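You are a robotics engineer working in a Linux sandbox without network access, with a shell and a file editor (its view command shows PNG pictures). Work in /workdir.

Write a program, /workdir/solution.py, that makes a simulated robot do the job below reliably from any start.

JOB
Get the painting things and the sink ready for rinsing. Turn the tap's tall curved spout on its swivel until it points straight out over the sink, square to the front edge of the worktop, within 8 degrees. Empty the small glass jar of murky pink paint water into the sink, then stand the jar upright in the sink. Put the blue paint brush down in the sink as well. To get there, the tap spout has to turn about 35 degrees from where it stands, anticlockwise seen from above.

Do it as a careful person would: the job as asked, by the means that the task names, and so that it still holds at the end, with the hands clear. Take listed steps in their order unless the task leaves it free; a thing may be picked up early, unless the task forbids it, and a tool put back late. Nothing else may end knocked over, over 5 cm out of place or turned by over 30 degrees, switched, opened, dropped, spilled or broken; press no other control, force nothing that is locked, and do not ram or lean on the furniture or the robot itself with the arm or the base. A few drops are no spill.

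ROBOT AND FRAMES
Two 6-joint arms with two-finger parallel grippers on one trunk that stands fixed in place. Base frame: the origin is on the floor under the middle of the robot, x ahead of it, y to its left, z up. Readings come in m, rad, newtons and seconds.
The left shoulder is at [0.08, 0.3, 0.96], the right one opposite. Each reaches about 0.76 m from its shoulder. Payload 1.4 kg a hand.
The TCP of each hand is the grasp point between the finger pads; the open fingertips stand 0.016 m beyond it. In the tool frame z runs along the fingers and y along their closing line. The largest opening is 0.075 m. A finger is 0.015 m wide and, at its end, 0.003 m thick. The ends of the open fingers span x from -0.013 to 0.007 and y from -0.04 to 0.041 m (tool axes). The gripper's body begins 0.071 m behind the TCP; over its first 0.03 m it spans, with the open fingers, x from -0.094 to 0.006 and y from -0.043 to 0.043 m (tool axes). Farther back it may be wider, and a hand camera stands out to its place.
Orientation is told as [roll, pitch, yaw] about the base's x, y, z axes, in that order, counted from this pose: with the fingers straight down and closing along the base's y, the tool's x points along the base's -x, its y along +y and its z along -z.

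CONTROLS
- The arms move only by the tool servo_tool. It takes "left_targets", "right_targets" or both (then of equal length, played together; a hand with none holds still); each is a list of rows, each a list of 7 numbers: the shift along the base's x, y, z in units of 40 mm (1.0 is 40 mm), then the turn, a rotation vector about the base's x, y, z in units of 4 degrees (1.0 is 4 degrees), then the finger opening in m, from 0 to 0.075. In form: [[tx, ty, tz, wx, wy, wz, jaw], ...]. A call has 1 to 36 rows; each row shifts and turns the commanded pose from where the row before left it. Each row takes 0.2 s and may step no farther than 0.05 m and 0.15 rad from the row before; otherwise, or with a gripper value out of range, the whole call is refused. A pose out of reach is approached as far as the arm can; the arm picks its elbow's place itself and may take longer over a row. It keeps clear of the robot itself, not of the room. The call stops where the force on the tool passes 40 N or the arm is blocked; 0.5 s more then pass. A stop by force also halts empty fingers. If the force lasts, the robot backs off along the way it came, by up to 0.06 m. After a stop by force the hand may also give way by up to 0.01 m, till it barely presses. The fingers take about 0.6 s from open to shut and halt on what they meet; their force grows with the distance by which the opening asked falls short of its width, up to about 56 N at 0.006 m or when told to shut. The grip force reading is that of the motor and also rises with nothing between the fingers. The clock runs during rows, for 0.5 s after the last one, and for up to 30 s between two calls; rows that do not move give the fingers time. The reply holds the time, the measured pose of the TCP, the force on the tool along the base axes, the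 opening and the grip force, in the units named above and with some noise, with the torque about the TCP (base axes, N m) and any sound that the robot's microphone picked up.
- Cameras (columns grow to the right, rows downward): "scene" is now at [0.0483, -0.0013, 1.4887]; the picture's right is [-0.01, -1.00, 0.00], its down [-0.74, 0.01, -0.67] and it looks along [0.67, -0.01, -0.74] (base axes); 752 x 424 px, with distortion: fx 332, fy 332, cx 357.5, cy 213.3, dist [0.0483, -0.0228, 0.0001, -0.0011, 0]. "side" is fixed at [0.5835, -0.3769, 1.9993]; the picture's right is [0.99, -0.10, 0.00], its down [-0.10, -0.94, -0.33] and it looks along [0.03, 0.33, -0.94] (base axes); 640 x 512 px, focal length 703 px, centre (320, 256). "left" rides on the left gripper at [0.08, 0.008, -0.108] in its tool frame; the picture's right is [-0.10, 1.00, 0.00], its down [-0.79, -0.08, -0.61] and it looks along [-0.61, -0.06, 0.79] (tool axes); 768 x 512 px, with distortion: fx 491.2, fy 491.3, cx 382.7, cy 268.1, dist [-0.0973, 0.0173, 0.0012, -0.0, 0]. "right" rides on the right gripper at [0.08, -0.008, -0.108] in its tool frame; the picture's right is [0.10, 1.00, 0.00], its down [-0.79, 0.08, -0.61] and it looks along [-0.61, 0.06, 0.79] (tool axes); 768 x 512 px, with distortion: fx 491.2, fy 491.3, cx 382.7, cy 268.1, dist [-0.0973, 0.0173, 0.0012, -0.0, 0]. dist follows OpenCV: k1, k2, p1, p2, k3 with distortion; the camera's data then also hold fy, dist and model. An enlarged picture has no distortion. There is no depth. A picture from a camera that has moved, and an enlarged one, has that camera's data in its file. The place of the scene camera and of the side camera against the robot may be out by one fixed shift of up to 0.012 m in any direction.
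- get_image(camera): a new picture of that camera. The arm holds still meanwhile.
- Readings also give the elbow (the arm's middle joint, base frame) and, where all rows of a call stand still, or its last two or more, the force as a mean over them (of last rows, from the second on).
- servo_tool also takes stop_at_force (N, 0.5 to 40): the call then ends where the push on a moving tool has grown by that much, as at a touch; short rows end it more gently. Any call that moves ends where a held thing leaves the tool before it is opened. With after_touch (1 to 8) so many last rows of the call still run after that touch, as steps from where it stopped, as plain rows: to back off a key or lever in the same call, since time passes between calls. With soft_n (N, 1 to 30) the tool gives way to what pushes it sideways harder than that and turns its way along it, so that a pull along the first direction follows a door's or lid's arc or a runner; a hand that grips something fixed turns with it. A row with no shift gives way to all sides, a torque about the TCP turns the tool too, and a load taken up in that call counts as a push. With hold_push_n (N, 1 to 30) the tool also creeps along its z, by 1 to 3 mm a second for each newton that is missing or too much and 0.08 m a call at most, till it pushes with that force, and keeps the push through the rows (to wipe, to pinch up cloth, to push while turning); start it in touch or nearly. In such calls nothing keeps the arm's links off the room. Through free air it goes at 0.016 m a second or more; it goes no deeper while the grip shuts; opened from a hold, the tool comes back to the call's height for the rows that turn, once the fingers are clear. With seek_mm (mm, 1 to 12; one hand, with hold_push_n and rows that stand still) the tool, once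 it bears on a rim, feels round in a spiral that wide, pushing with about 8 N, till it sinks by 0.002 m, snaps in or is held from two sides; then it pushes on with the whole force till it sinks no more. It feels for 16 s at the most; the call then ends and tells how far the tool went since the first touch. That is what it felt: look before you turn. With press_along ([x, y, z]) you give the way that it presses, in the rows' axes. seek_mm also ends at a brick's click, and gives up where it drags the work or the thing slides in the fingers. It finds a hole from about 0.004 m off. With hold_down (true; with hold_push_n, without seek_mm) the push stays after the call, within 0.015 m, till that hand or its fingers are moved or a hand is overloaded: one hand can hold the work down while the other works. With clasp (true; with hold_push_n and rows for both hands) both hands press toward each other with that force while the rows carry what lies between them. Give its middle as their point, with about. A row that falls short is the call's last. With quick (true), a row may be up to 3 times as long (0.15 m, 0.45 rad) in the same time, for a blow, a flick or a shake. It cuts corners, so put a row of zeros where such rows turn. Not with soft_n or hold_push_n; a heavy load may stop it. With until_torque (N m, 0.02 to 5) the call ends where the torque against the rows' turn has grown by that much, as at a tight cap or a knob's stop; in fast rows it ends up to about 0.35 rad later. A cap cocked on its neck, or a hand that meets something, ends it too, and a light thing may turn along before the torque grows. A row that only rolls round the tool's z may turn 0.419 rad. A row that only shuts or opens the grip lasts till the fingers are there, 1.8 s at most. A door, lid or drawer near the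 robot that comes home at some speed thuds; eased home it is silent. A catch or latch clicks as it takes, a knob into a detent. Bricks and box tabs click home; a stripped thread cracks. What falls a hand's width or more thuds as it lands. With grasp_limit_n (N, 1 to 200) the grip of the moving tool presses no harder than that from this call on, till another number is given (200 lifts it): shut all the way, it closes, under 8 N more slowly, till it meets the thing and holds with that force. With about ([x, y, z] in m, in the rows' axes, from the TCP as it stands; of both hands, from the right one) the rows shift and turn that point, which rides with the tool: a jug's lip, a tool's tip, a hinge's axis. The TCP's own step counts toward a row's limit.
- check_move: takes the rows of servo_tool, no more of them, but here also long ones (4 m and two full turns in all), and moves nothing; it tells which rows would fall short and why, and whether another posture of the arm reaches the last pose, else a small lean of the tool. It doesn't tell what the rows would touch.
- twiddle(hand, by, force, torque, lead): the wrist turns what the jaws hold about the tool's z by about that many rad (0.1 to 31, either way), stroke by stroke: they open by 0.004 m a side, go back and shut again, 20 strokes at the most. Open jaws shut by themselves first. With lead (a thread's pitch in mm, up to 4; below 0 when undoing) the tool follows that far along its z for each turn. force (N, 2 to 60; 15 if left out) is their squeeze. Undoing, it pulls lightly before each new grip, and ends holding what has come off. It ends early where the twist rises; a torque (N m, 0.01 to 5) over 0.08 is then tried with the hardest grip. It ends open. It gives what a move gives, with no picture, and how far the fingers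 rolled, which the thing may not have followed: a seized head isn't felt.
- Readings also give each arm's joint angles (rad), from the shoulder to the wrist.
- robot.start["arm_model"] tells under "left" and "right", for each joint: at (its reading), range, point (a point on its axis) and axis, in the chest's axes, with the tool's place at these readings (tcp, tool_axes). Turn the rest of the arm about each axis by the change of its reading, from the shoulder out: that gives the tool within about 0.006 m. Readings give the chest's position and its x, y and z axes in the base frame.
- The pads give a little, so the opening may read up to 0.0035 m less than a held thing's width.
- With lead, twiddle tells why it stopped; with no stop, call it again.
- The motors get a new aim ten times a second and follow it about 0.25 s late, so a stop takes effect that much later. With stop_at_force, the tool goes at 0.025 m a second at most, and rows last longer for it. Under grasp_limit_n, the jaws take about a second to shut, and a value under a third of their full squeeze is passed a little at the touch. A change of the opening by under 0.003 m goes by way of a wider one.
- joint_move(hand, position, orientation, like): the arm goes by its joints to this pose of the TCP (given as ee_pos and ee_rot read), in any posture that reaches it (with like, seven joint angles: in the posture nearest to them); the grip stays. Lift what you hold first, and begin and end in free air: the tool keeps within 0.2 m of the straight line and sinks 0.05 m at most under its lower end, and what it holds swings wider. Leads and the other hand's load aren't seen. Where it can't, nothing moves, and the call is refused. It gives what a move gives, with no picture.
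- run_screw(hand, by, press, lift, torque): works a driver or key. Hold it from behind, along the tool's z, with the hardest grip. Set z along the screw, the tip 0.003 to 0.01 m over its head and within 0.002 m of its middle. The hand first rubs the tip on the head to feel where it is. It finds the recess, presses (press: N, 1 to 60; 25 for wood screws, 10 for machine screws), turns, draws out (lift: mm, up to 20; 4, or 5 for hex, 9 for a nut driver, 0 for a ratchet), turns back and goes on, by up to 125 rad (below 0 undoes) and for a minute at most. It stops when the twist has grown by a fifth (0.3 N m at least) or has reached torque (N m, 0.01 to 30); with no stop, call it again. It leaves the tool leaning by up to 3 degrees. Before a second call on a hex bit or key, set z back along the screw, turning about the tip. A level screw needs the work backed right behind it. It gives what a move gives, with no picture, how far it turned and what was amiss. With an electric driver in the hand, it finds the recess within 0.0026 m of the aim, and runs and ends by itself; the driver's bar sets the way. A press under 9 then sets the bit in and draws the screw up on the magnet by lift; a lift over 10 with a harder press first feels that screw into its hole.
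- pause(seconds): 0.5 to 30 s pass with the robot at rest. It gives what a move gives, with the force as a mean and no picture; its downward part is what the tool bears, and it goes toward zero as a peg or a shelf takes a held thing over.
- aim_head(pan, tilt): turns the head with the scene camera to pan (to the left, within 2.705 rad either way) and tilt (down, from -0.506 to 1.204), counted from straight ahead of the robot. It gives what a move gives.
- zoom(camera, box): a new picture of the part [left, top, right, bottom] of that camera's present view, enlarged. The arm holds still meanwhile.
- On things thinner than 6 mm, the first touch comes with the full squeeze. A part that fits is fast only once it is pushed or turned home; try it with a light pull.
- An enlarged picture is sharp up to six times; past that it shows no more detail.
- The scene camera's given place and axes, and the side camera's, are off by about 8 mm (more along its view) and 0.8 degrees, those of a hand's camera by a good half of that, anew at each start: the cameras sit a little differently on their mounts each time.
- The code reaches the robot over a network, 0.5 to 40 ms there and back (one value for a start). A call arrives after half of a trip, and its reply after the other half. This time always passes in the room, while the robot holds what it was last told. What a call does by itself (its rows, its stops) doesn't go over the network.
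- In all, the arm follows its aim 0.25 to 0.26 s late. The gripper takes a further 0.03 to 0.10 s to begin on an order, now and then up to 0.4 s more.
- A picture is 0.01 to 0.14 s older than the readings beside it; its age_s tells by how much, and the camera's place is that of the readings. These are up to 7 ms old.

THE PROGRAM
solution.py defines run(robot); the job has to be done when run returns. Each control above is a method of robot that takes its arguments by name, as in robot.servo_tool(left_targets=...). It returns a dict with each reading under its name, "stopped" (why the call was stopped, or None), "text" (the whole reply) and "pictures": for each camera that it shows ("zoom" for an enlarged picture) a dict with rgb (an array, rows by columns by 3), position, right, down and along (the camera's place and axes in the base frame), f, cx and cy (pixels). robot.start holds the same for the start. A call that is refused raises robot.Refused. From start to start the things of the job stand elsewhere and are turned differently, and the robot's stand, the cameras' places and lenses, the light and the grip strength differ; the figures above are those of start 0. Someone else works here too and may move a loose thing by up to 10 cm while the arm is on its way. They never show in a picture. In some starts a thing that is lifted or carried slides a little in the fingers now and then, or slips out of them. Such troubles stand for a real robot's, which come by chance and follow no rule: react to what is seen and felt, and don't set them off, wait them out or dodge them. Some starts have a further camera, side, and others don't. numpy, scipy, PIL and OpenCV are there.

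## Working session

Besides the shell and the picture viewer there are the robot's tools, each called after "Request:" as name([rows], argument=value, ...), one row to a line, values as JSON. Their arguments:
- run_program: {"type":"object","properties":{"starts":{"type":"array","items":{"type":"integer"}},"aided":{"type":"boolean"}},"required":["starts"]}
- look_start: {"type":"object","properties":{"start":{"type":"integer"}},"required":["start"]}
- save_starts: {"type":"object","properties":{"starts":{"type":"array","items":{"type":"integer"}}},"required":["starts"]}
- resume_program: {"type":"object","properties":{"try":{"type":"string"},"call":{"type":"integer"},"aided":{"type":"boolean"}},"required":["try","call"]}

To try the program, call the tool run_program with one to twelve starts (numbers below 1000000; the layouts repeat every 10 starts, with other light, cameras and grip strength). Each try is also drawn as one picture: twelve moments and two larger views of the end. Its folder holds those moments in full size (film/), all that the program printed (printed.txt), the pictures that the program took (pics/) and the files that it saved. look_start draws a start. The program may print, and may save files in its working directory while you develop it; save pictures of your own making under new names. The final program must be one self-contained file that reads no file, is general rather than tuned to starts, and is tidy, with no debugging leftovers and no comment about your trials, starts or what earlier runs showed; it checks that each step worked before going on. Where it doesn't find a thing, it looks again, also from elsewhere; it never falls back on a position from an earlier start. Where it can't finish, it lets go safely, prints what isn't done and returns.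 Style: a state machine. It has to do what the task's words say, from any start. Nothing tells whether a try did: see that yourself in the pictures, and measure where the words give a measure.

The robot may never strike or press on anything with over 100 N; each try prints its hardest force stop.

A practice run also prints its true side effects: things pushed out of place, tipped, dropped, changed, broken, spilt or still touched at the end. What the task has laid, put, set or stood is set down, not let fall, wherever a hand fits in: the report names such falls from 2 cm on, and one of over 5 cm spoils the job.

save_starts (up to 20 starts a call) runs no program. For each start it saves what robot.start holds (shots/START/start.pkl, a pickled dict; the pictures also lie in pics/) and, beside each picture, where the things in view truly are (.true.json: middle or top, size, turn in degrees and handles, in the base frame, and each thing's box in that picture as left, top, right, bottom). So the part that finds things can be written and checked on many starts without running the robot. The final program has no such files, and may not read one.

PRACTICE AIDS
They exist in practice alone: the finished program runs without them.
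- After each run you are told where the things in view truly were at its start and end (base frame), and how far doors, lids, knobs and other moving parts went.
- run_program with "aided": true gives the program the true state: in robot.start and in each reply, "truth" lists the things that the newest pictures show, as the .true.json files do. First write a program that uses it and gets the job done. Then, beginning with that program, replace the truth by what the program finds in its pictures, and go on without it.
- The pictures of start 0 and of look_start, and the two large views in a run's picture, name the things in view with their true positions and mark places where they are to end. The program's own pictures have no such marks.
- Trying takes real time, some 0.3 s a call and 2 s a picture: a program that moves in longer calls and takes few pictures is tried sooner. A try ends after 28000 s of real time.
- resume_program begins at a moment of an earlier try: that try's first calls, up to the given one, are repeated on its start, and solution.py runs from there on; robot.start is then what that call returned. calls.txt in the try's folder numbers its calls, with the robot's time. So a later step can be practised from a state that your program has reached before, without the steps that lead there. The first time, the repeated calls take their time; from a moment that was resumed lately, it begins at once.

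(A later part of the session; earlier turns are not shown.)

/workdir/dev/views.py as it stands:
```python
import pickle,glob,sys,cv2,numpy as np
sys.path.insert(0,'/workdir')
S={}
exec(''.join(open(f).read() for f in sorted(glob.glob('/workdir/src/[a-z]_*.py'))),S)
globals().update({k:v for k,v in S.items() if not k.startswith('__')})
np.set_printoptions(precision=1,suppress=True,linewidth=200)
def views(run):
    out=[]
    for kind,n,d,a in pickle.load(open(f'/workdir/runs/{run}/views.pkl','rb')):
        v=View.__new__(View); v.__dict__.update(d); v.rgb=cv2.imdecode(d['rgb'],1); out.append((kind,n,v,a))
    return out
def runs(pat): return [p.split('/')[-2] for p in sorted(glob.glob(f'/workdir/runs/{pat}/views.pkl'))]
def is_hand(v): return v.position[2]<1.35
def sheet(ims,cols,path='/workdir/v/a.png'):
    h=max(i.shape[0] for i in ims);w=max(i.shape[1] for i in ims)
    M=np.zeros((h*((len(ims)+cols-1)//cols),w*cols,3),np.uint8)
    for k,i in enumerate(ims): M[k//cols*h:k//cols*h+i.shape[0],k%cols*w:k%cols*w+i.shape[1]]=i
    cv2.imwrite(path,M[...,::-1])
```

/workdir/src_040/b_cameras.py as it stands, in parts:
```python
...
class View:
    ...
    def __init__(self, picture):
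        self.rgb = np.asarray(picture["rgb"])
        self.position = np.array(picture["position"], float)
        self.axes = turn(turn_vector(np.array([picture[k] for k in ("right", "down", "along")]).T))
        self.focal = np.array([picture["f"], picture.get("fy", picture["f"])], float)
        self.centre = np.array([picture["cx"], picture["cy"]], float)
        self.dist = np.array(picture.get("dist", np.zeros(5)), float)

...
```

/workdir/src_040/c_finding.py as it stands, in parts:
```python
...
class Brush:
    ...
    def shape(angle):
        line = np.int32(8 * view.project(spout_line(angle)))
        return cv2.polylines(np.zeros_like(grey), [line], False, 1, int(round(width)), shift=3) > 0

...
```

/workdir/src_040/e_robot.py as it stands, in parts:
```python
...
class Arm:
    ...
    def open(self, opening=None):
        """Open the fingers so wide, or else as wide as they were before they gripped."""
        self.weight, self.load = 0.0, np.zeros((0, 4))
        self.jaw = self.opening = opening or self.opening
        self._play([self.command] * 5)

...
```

```bash
cd /workdir && cat build.sh && bash build.sh && awk 'length>120' src/*.py | wc -l && wc -l solution.py && diff solution.py dev/solution_040.py && echo same && ls src
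```

```text
#!/bin/bash
cd /workdir; cat src/[a-z]_*.py > solution.py; for h in "$@"; do cat dev/$h.py >> solution.py; done; python -c "import ast;ast.parse(open('solution.py').read())" && wc -l solution.py
1493 solution.py
0
1493 solution.py
same
a_geometry.py
b_cameras.py
c_finding.py
d_model.py
e_robot.py
f_plans.py
g_job.py
```

Request:
run_program(starts=[301110,412221,523332,634443,745554,856665,967776,178887,289998,390009,461118,572224], aided=false)

```text
start 301110: the program ran to its end; ended at 312 s after 117 calls; force stops 0; side effects: none; picture: runs/043_start301110/film.png
truly, at the start (base frame, m): tap spout middle [0.848, -0.155, 1.182], turned to -35.0 degrees (shut 0.0, open 60.0); rinse jar middle [0.409, -0.11, 0.958], turned 170.0 degrees; sink bowl middle [0.679, -0.2, 0.752], turned -90.0 degrees; sink bowl inside top [0.677, -0.2, 0.74], turned -90.0 degrees; blue wash brush middle [0.404, 0.121, 0.914], turned -69.0 degrees; mug middle [0.6, 0.391, 0.957], turned -60.0 degrees; cupboard door middle [0.411, 0.528, 0.515], turned to 0.0 degrees (shut 0.0, open 94.0)
truly, at the end (base frame, m): tap spout middle [0.834, -0.197, 1.182], turned to -2.0 degrees (shut 0.0, open 60.0); rinse jar middle [0.613, -0.324, 0.788], turned 85.0 degrees; sink bowl middle [0.679, -0.2, 0.752], turned -90.0 degrees; sink bowl inside top [0.677, -0.2, 0.74], turned -90.0 degrees; blue wash brush middle [0.692, -0.119, 0.744], turned -120.0 degrees
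truly, parts that move: tap spout turns from 0 (shut) to 60 (open) degrees: -35 at the start, -35 to -2 on the way, -2 at the end; cupboard door turns from 0 (shut) to 94 (open) degrees: 0 at the start, 0 to 0 on the way, 0 at the end; tap lever turns from 0 (shut) to 40 (open) degrees: 0 at the start, 0 to 0 on the way, 0 at the end; left sink cupboard door turns from 0 (shut) to 94 (open) degrees: 0 at the start, 0 to 0 on the way, 0 at the end

start 412221: the program ran to its end; ended at 350 s after 132 calls; force stops 0; side effects: none; picture: runs/043_start412221/film.png
truly, at the start (base frame, m): tap spout middle [0.798, -0.255, 1.182], turned to -35.0 degrees (shut 0.0, open 60.0); rinse jar middle [0.352, -0.273, 0.958], turned -169.0 degrees; sink bowl middle [0.629, -0.3, 0.752], turned -90.0 degrees; sink bowl inside top [0.627, -0.3, 0.74], turned -90.0 degrees; blue wash brush middle [0.451, -0.015, 0.914], turned -3.0 degrees; mug middle [0.55, 0.288, 0.957], turned -60.0 degrees; tap lever middle [0.862, -0.36, 0.982], turned to 0.0 degrees (shut 0.0, open 40.0); plug middle [0.856, -0.11, 0.926], turned -90.0 degrees; water jug middle [0.65, 0.438, 1.015], turned -90.0 degrees
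truly, at the end (base frame, m): tap spout middle [0.784, -0.298, 1.182], turned to -1.6 degrees (shut 0.0, open 60.0); rinse jar middle [0.537, -0.442, 0.788], turned 59.0 degrees; sink bowl middle [0.629, -0.3, 0.752], turned -90.0 degrees; sink bowl inside top [0.627, -0.3, 0.74], turned -90.0 degrees; blue wash brush middle [0.639, -0.216, 0.744], turned 60.0 degrees; mug middle [0.55, 0.288, 0.957], turned -60.0 degrees
truly, parts that move: tap spout turns from 0 (shut) to 60 (open) degrees: -35 at the start, -35 to -1.6 on the way, -1.6 at the end; tap lever turns from 0 (shut) to 40 (open) degrees: 0 at the start, 0 to 0 on the way, 0 at the end; right sink cupboard door turns from 0 (shut) to 94 (open) degrees: 0 at the start, 0 to 0 on the way, 0 at the end; left sink cupboard door turns from 0 (shut) to 94 (open) degrees: 0 at the start, 0 to 0 on the way, 0 at the end
PICK_JAR: stopped in row 12 (right hand): the held thing left the tool; the commanded pose is now the measured one

start 523332: the program ran to its end; ended at 322 s after 118 calls; force stops 0; side effects: none; picture: runs/043_start523332/film.png
truly, at the start (base frame, m): tap spout middle [0.848, -0.055, 1.182], turned to -35.0 degrees (shut 0.0, open 60.0); rinse jar middle [0.409, -0.279, 0.958], turned -83.0 degrees; sink bowl middle [0.679, -0.1, 0.752], turned -90.0 degrees; sink bowl inside top [0.677, -0.1, 0.74], turned -90.0 degrees; blue wash brush middle [0.413, -0.124, 0.914], turned -79.0 degrees; mug middle [0.6, 0.261, 0.957], turned -60.0 degrees; water jug middle [0.7, 0.411, 1.015], turned -90.0 degrees
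truly, at the end (base frame, m): tap spout middle [0.834, -0.095, 1.182], turned to -3.9 degrees (shut 0.0, open 60.0); rinse jar middle [0.636, -0.234, 0.788], turned -128.0 degrees; sink bowl middle [0.679, -0.1, 0.752], turned -90.0 degrees; sink bowl inside top [0.677, -0.1, 0.74], turned -90.0 degrees; blue wash brush middle [0.645, -0.039, 0.744], turned -90.0 degrees
truly, parts that move: tap spout turns from 0 (shut) to 60 (open) degrees: -35 at the start, -35 to -3.9 on the way, -3.9 at the end; tap lever turns from 0 (shut) to 40 (open) degrees: 0 at the start, 0 to 0 on the way, 0 at the end; left sink cupboard door turns from 0 (shut) to 94 (open) degrees: 0 at the start, 0 to 0 on the way, 0 at the end

start 634443: the program ran to its end; ended at 308 s after 112 calls; force stops 0; side effects: none; picture: runs/043_start634443/film.png
truly, at the start (base frame, m): tap spout middle [0.848, -0.255, 1.182], turned to -35.0 degrees (shut 0.0, open 60.0); rinse jar middle [0.41, -0.103, 0.958], turned 41.0 degrees; sink bowl middle [0.679, -0.3, 0.752], turned -90.0 degrees; sink bowl inside top [0.677, -0.3, 0.74], turned -90.0 degrees; blue wash brush middle [0.551, 0.075, 0.914], turned 57.0 degrees; mug middle [0.6, 0.404, 0.957], turned -60.0 degrees; cupboard door middle [0.411, 0.428, 0.515], turned to 0.0 degrees (shut 0.0, open 94.0)
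truly, at the end (base frame, m): tap spout middle [0.834, -0.298, 1.182], turned to -1.2 degrees (shut 0.0, open 60.0); rinse jar middle [0.609, -0.436, 0.788], turned -25.0 degrees; sink bowl middle [0.679, -0.3, 0.752], turned -90.0 degrees; sink bowl inside top [0.677, -0.3, 0.74], turned -90.0 degrees; blue wash brush middle [0.716, -0.215, 0.744], turned 30.0 degrees
truly, parts that move: tap spout turns from 0 (shut) to 60 (open) degrees: -35 at the start, -35 to -1.2 on the way, -1.2 at the end; cupboard door turns from 0 (shut) to 94 (open) degrees: 0 at the start, 0 to 0 on the way, 0 at the end; tap lever turns from 0 (shut) to 40 (open) degrees: 0 at the start, 0 to 0 on the way, 0 at the end; right sink cupboard door turns from 0 (shut) to 94 (open) degrees: 0 at the start, 0 to 0 on the way, 0 at the end; left sink cupboard door turns from 0 (shut) to 94 (open) degrees: 0 at the start, 0 to 0 on the way, 0 at the end

start 745554: the program ran to its end; ended at 330 s after 120 calls; force stops 0; side effects: none; picture: runs/043_start745554/film.png
truly, at the start (base frame, m): tap spout middle [0.848, 0.045, 1.182], turned to -35.0 degrees (shut 0.0, open 60.0); rinse jar middle [0.401, 0.133, 0.958], turned 176.0 degrees; sink bowl middle [0.679, 0.0, 0.752], turned -90.0 degrees; sink bowl inside top [0.677, 0.0, 0.74], turned -90.0 degrees; blue wash brush middle [0.526, 0.372, 0.914], turned 18.0 degrees
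truly, at the end (base frame, m): tap spout middle [0.834, 0.003, 1.182], turned to -2.3 degrees (shut 0.0, open 60.0); rinse jar middle [0.591, 0.05, 0.788], turned 153.0 degrees; sink bowl middle [0.679, 0.0, 0.752], turned -90.0 degrees; sink bowl inside top [0.677, 0.0, 0.74], turned -90.0 degrees; blue wash brush middle [0.719, 0.137, 0.744], turned 0.0 degrees
truly, parts that move: tap spout turns from 0 (shut) to 60 (open) degrees: -35 at the start, -35 to -2.3 on the way, -2.3 at the end; tap lever turns from 0 (shut) to 40 (open) degrees: 0 at the start, 0 to 0 on the way, 0 at the end; left sink cupboard door turns from 0 (shut) to 94 (open) degrees: 0 at the start, 0 to 0 on the way, 0 at the end

start 856665: the program ran to its end; ended at 380 s after 141 calls; force stops 0; side effects: none; picture: runs/043_start856665/film.png
truly, at the start (base frame, m): tap spout middle [0.848, -0.055, 1.182], turned to -35.0 degrees (shut 0.0, open 60.0); rinse jar middle [0.406, -0.089, 0.958], turned 104.0 degrees; sink bowl middle [0.679, -0.1, 0.752], turned -90.0 degrees; sink bowl inside top [0.677, -0.1, 0.74], turned -90.0 degrees; blue wash brush middle [0.436, 0.225, 0.914], turned 179.0 degrees; mug middle [0.6, 0.519, 0.957], turned -60.0 degrees
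truly, at the end (base frame, m): tap spout middle [0.834, -0.094, 1.182], turned to -4.3 degrees (shut 0.0, open 60.0); rinse jar middle [0.614, -0.241, 0.788], turned 35.0 degrees; sink bowl middle [0.679, -0.1, 0.752], turned -90.0 degrees; sink bowl inside top [0.677, -0.1, 0.74], turned -90.0 degrees; blue wash brush middle [0.651, -0.014, 0.744], turned 90.0 degrees; mug middle [0.6, 0.519, 0.957], turned -60.0 degrees
truly, parts that move: tap spout turns from 0 (shut) to 60 (open) degrees: -35 at the start, -35 to -4.3 on the way, -4.3 at the end; tap lever turns from 0 (shut) to 40 (open) degrees: 0 at the start, 0 to 0 on the way, 0 at the end; right sink cupboard door turns from 0 (shut) to 94 (open) degrees: 0 at the start, 0 to 0 on the way, 0 at the end; left sink cupboard door turns from 0 (shut) to 94 (open) degrees: 0 at the start, 0 to 0 on the way, 0 at the end

start 967776: the program ran to its end; ended at 310 s after 115 calls; force stops 0; side effects: none; picture: runs/043_start967776/film.png
truly, at the start (base frame, m): tap spout middle [0.798, -0.205, 1.182], turned to -35.0 degrees (shut 0.0, open 60.0); rinse jar middle [0.35, -0.218, 0.958], turned 95.0 degrees; sink bowl middle [0.629, -0.25, 0.752], turned -90.0 degrees; sink bowl inside top [0.627, -0.25, 0.74], turned -90.0 degrees; blue wash brush middle [0.371, 0.052, 0.914], turned 108.0 degrees; mug middle [0.55, 0.369, 0.957], turned -60.0 degrees; tap lever middle [0.862, -0.31, 0.982], turned to 0.0 degrees (shut 0.0, open 40.0); water jug middle [0.65, 0.519, 1.015], turned -90.0 degrees; plug middle [0.856, -0.06, 0.926], turned -90.0 degrees
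truly, at the end (base frame, m): tap spout middle [0.784, -0.251, 1.182], turned to 0.9 degrees (shut 0.0, open 60.0); rinse jar middle [0.672, -0.388, 0.788], turned 55.0 degrees; sink bowl middle [0.629, -0.25, 0.752], turned -90.0 degrees; sink bowl inside top [0.627, -0.25, 0.74], turned -90.0 degrees; blue wash brush middle [0.668, -0.162, 0.744], turned 30.0 degrees; mug middle [0.55, 0.369, 0.957], turned -60.0 degrees
truly, parts that move: tap spout turns from 0 (shut) to 60 (open) degrees: -35 at the start, -35 to 0.9 on the way, 0.9 at the end; tap lever turns from 0 (shut) to 40 (open) degrees: 0 at the start, 0 to 0 on the way, 0 at the end

start 178887: the program ran to its end; ended at 335 s after 120 calls; force stops 0; side effects: none; picture: runs/043_start178887/film.png
truly, at the start (base frame, m): tap spout middle [0.848, 0.045, 1.182], turned to -35.0 degrees (shut 0.0, open 60.0); rinse jar middle [0.404, -0.12, 0.958], turned 33.0 degrees; sink bowl middle [0.679, 0.0, 0.752], turned -90.0 degrees; sink bowl inside top [0.677, 0.0, 0.74], turned -90.0 degrees; blue wash brush middle [0.401, 0.04, 0.914], turned -74.0 degrees; mug middle [0.6, 0.41, 0.957], turned -60.0 degrees
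truly, at the end (base frame, m): tap spout middle [0.834, 0.002, 1.182], turned to -1.6 degrees (shut 0.0, open 60.0); rinse jar middle [0.614, -0.14, 0.788], turned -34.0 degrees; sink bowl middle [0.679, 0.0, 0.752], turned -90.0 degrees; sink bowl inside top [0.677, 0.0, 0.74], turned -90.0 degrees; blue wash brush middle [0.645, 0.027, 0.744], turned -90.0 degrees; mug middle [0.6, 0.41, 0.957], turned -60.0 degrees
truly, parts that move: tap spout turns from 0 (shut) to 60 (open) degrees: -35 at the start, -35 to -1.5 on the way, -1.6 at the end; tap lever turns from 0 (shut) to 40 (open) degrees: 0 at the start, 0 to 0 on the way, 0 at the end; right sink cupboard door turns from 0 (shut) to 94 (open) degrees: 0 at the start, 0 to 0 on the way, 0 at the end; left sink cupboard door turns from 0 (shut) to 94 (open) degrees: 0 at the start, 0 to 0 on the way, 0 at the end

start 289998: the program ran to its end; ended at 399 s after 150 calls; force stops 0; side effects: none; picture: runs/043_start289998/film.png
truly, at the start (base frame, m): tap spout middle [0.848, -0.055, 1.182], turned to -35.0 degrees (shut 0.0, open 60.0); rinse jar middle [0.409, -0.195, 0.958], turned 16.0 degrees; sink bowl middle [0.679, -0.1, 0.752], turned -90.0 degrees; sink bowl inside top [0.677, -0.1, 0.74], turned -90.0 degrees; blue wash brush middle [0.43, 0.015, 0.914], turned -90.0 degrees; mug middle [0.6, 0.395, 0.957], turned -60.0 degrees
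truly, at the end (base frame, m): tap spout middle [0.834, -0.097, 1.182], turned to -1.9 degrees (shut 0.0, open 60.0); rinse jar middle [0.599, -0.139, 0.788], turned 48.0 degrees; sink bowl middle [0.679, -0.1, 0.752], turned -90.0 degrees; sink bowl inside top [0.677, -0.1, 0.74], turned -90.0 degrees; blue wash brush middle [0.717, -0.24, 0.744], turned 165.0 degrees; mug middle [0.6, 0.395, 0.957], turned -60.0 degrees
truly, parts that move: tap spout turns from 0 (shut) to 60 (open) degrees: -35 at the start, -35 to -1.9 on the way, -1.9 at the end; tap lever turns from 0 (shut) to 40 (open) degrees: 0 at the start, 0 to 0 on the way, 0 at the end; right sink cupboard door turns from 0 (shut) to 94 (open) degrees: 0 at the start, 0 to 0 on the way, 0 at the end
PICK_BRUSH: the brush is not where it was

start 390009: the program ran to its end; ended at 302 s after 112 calls; force stops 0; side effects: none; picture: runs/043_start390009/film.png
truly, at the start (base frame, m): tap spout middle [0.798, -0.205, 1.182], turned to -35.0 degrees (shut 0.0, open 60.0); rinse jar middle [0.355, -0.263, 0.958], turned -91.0 degrees; sink bowl middle [0.629, -0.25, 0.752], turned -90.0 degrees; sink bowl inside top [0.627, -0.25, 0.74], turned -90.0 degrees; blue wash brush middle [0.38, -0.117, 0.914], turned -90.0 degrees; mug middle [0.55, 0.262, 0.957], turned -60.0 degrees; tap lever middle [0.862, -0.31, 0.982], turned to 0.0 degrees (shut 0.0, open 40.0); water jug middle [0.65, 0.413, 1.015], turned -90.0 degrees; plug middle [0.856, -0.06, 0.926], turned -90.0 degrees
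truly, at the end (base frame, m): tap spout middle [0.784, -0.248, 1.182], turned to -1.5 degrees (shut 0.0, open 60.0); rinse jar middle [0.655, -0.383, 0.788], turned -129.0 degrees; sink bowl middle [0.629, -0.25, 0.752], turned -90.0 degrees; sink bowl inside top [0.627, -0.25, 0.74], turned -90.0 degrees; blue wash brush middle [0.616, -0.172, 0.744], turned -105.0 degrees; mug middle [0.55, 0.262, 0.957], turned -60.0 degrees
truly, parts that move: tap spout turns from 0 (shut) to 60 (open) degrees: -35 at the start, -35.1 to -1.5 on the way, -1.5 at the end; tap lever turns from 0 (shut) to 40 (open) degrees: 0 at the start, 0 to 0 on the way, 0 at the end; left sink cupboard door turns from 0 (shut) to 94 (open) degrees: 0 at the start, 0 to 0 on the way, 0 at the end

start 461118: the program ran to its end; ended at 385 s after 147 calls; force stops 0; side effects: none; picture: runs/043_start461118/film.png
truly, at the start (base frame, m): tap spout middle [0.848, -0.055, 1.182], turned to -35.0 degrees (shut 0.0, open 60.0); rinse jar middle [0.409, -0.195, 0.958], turned 16.0 degrees; sink bowl middle [0.679, -0.1, 0.752], turned -90.0 degrees; sink bowl inside top [0.677, -0.1, 0.74], turned -90.0 degrees; blue wash brush middle [0.43, 0.015, 0.914], turned -90.0 degrees; mug middle [0.6, 0.395, 0.957], turned -60.0 degrees
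truly, at the end (base frame, m): tap spout middle [0.834, -0.1, 1.182], turned to -0.3 degrees (shut 0.0, open 60.0); rinse jar middle [0.618, -0.235, 0.788], turned -33.0 degrees; sink bowl middle [0.679, -0.1, 0.752], turned -90.0 degrees; sink bowl inside top [0.677, -0.1, 0.74], turned -90.0 degrees; blue wash brush middle [0.593, -0.02, 0.744], turned -90.0 degrees; mug middle [0.6, 0.395, 0.957], turned -60.0 degrees
truly, parts that move: tap spout turns from 0 (shut) to 60 (open) degrees: -35 at the start, -35 to -0.3 on the way, -0.3 at the end; tap lever turns from 0 (shut) to 40 (open) degrees: 0 at the start, 0 to 0 on the way, 0 at the end; left sink cupboard door turns from 0 (shut) to 94 (open) degrees: 0 at the start, 0 to 0 on the way, 0 at the end

start 572224: the program ran to its end; ended at 321 s after 115 calls; force stops 0; side effects: none; picture: runs/043_start572224/film.png
truly, at the start (base frame, m): tap spout middle [0.848, 0.045, 1.182], turned to -35.0 degrees (shut 0.0, open 60.0); rinse jar middle [0.401, 0.133, 0.958], turned 176.0 degrees; sink bowl middle [0.679, 0.0, 0.752], turned -90.0 degrees; sink bowl inside top [0.677, 0.0, 0.74], turned -90.0 degrees; blue wash brush middle [0.526, 0.372, 0.914], turned 18.0 degrees
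truly, at the end (base frame, m): tap spout middle [0.834, 0.003, 1.182], turned to -2.0 degrees (shut 0.0, open 60.0); rinse jar middle [0.59, 0.007, 0.788], turned 139.0 degrees; sink bowl middle [0.679, 0.0, 0.752], turned -90.0 degrees; sink bowl inside top [0.677, 0.0, 0.74], turned -90.0 degrees; blue wash brush middle [0.712, 0.087, 0.744], turned -29.0 degrees
truly, parts that move: tap spout turns from 0 (shut) to 60 (open) degrees: -35 at the start, -35 to -2 on the way, -2 at the end; tap lever turns from 0 (shut) to 40 (open) degrees: 0 at the start, 0 to 0 on the way, 0 at the end; left sink cupboard door turns from 0 (shut) to 94 (open) degrees: 0 at the start, 0 to 0 on the way, 0 at the end
```

```bash
cd /workdir && for d in runs/043_*; do echo "== $d: $(cat $d/printed.txt | tr '\n' '|')"; done; ls runs/043_start412221 runs/043_start412221/film runs/043_start412221/pics | head -120; cat dev/t52.py
```

```text
== runs/043_start178887: 
== runs/043_start289998: PICK_BRUSH: the brush is not where it was|
== runs/043_start301110: 
== runs/043_start390009: 
== runs/043_start412221: PICK_JAR: stopped in row 12 (right hand): the held thing left the tool; the commanded pose is now the measured one|
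== runs/043_start461118: 
== runs/043_start523332: 
== runs/043_start572224: 
== runs/043_start634443: 
== runs/043_start745554: 
== runs/043_start856665: 
== runs/043_start967776: 
runs/043_start412221:
calls.txt
film
film.png
pics
printed.txt
solution.py

runs/043_start412221/film:
00_0s.png
01_21s.png
02_36s.png
03_72s.png
04_95s.png
05_121s.png
06_146s.png
07_174s.png
08_205s.png
09_270s.png
10_309s.png
11_350s.png

runs/043_start412221/pics:
000_left.json
000_left.png
000_right.json
000_right.png
000_scene.json
000_scene.png
000_side.json
000_side.png
010_scene.json
010_scene.png
013_scene.json
013_scene.png
014_scene.json
014_scene.png
015_zoom.json
015_zoom.png
016_zoom.json
016_zoom.png
019_left.json
019_left.png
022_left.json
022_left.png
025_left.json
025_left.png
028_left.json
028_left.png
033_scene.json
033_scene.png
034_zoom.json
034_zoom.png
035_zoom.json
035_zoom.png
038_right.json
038_right.png
041_right.json
041_right.png
044_right.json
044_right.png
047_right.json
047_right.png
052_scene.json
052_scene.png
053_zoom.json
053_zoom.png
054_zoom.json
054_zoom.png
073_scene.json
073_scene.png
074_zoom.json
074_zoom.png
075_zoom.json
075_zoom.png
079_right.json
079_right.png
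089_right.json
089_right.png
100_scene.json
100_scene.png
101_zoom.json
101_zoom.png
102_zoom.json
102_zoom.png
106_right.json
106_right.png
111_right.json
111_right.png
121_right.json
121_right.png
133_scene.json
133_scene.png
134_zoom.json
134_zoom.png
135_zoom.json
135_zoom.png
139_right.json
139_right.png
146_right.json
146_right.png
161_scene.json
161_scene.png
162_zoom.json
162_zoom.png
163_zoom.json
163_zoom.png
from views import *
import sys
ims=[]
for r in sum([runs(p) for p in sys.argv[1:]],[]):
    V=views(r)
    rims=[(v,a) for k,n,v,a in V if k=='fit_rim' and not is_hand(v)]
    v,a=rims[-1]; rim=fit_rim(v,a[0],a[1])
    if rim is None or rim[2]>0.9: continue
    c=v.project(rim-0.05*UP); s=v.scale(rim)*0.075
    im=cv2.resize(cv2.getRectSubPix(v.rgb,(int(2*s),int(2*s)),tuple(map(float,c))),(130,130))
    v,a=[(v,a) for k,n,v,a in V if k=='shows_water'][-1]
    im=np.hstack([im,cv2.resize(v.rgb,(195,130),interpolation=cv2.INTER_AREA)])
    cv2.putText(im,r[-2:],(2,14),0,0.5,(255,255,0),1); ims.append(im)
sheet(ims,4)
```

View /workdir/runs/043_start412221/film.png

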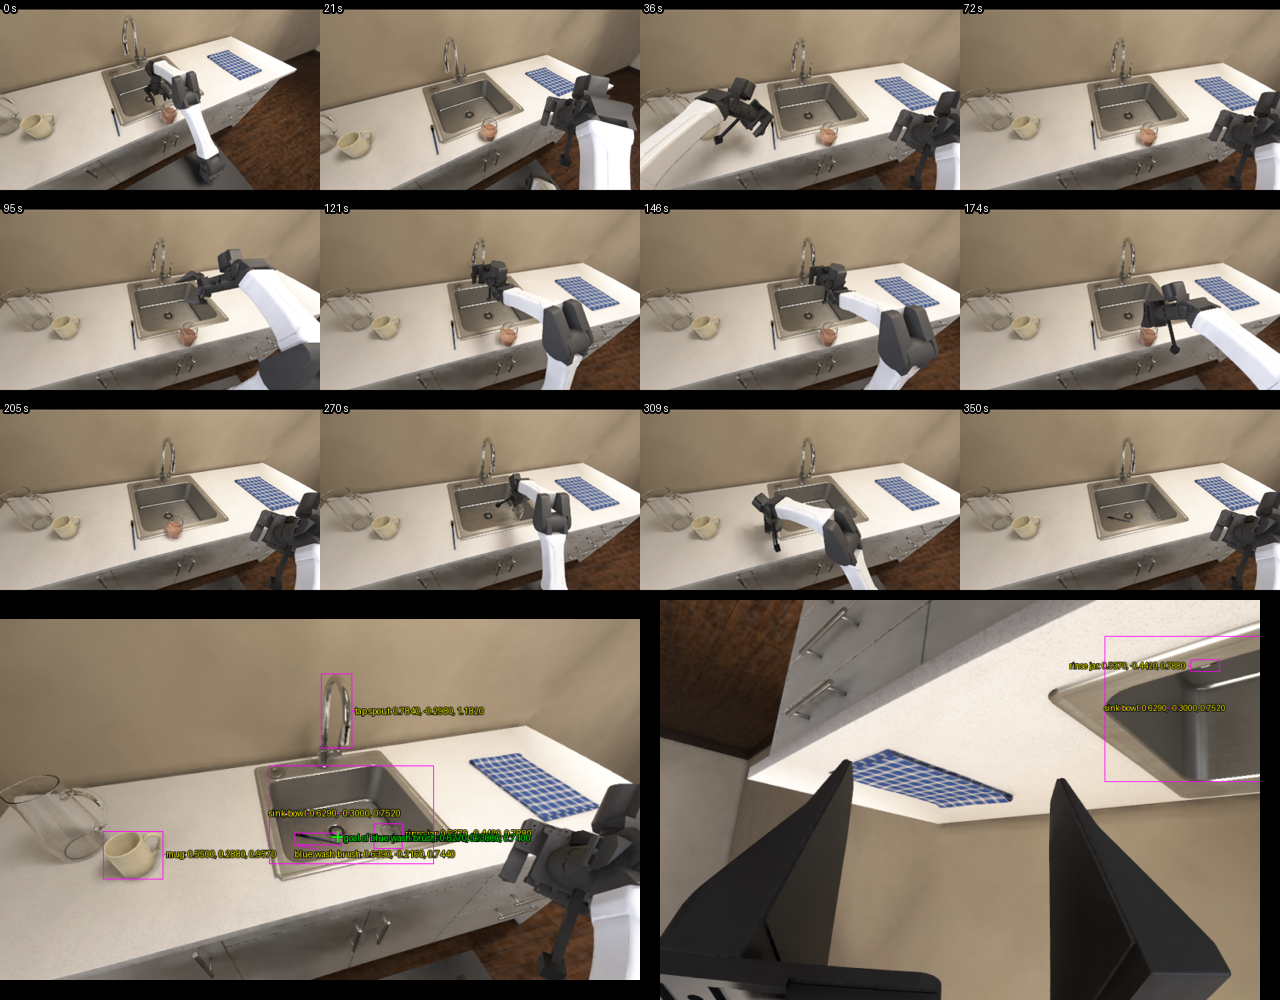

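```bash
cd /workdir && cat runs/043_start412221/pics/163_zoom.json; cat > dev/t70.py <<'E'
import json,glob,cv2,numpy as np,sys
ends={301110:(0.613,-0.324),412221:(0.537,-0.442),523332:(0.636,-0.234),634443:(0.609,-0.436),745554:(0.591,0.05),856665:(0.614,-0.241),967776:(0.672,-0.388),178887:(0.614,-0.14),289998:(0.599,-0.139),390009:(0.655,-0.383),461118:(0.618,-0.235),572224:(0.59,0.007)}
ims=[]
for s,(x,y) in ends.items():
    fs=sorted(glob.glob(f'runs/043_start{s}/pics/*_zoom.png'))[-2:]
    best=None
    for f in fs:
        j=json.load(open(f[:-4]+'.json')); im=cv2.imread(f)
        d=np.array([x,y,0.788])-np.array(j['position'])
        z=d@np.array(j['along']); u=j['cx']+j['f']*(d@np.array(j['right']))/z; v=j['cy']+j['f']*(d@np.array(j['down']))/z
        m=min(u,v,im.shape[1]-u,im.shape[0]-v)
        if best is None or m>best[0]: best=(m,im,u,v,j['f']/z)
    m,im,u,v,sc=best; h=int(sc*0.1)
    c=cv2.resize(cv2.getRectSubPix(im,(2*h,2*h),(float(u),float(v))),(300,300))
    cv2.putText(c,str(s),(3,18),0,0.6,(0,255,255),1); ims.append(c)
cv2.imwrite('v/jars043.png',np.vstack([np.hstack(ims[i:i+4]) for i in range(0,12,4)]))
E
python dev/t70.py
```

```text
{"position": [0.0508, -0.025, 1.4976], "right": [-0.2497, -0.9683, 0.0], "down": [-0.6526, 0.1683, -0.7388], "along": [0.7154, -0.1844, -0.6739], "f": 1082.0, "cx": -0.0, "cy": 79.6, "age_s": 0.094}
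```

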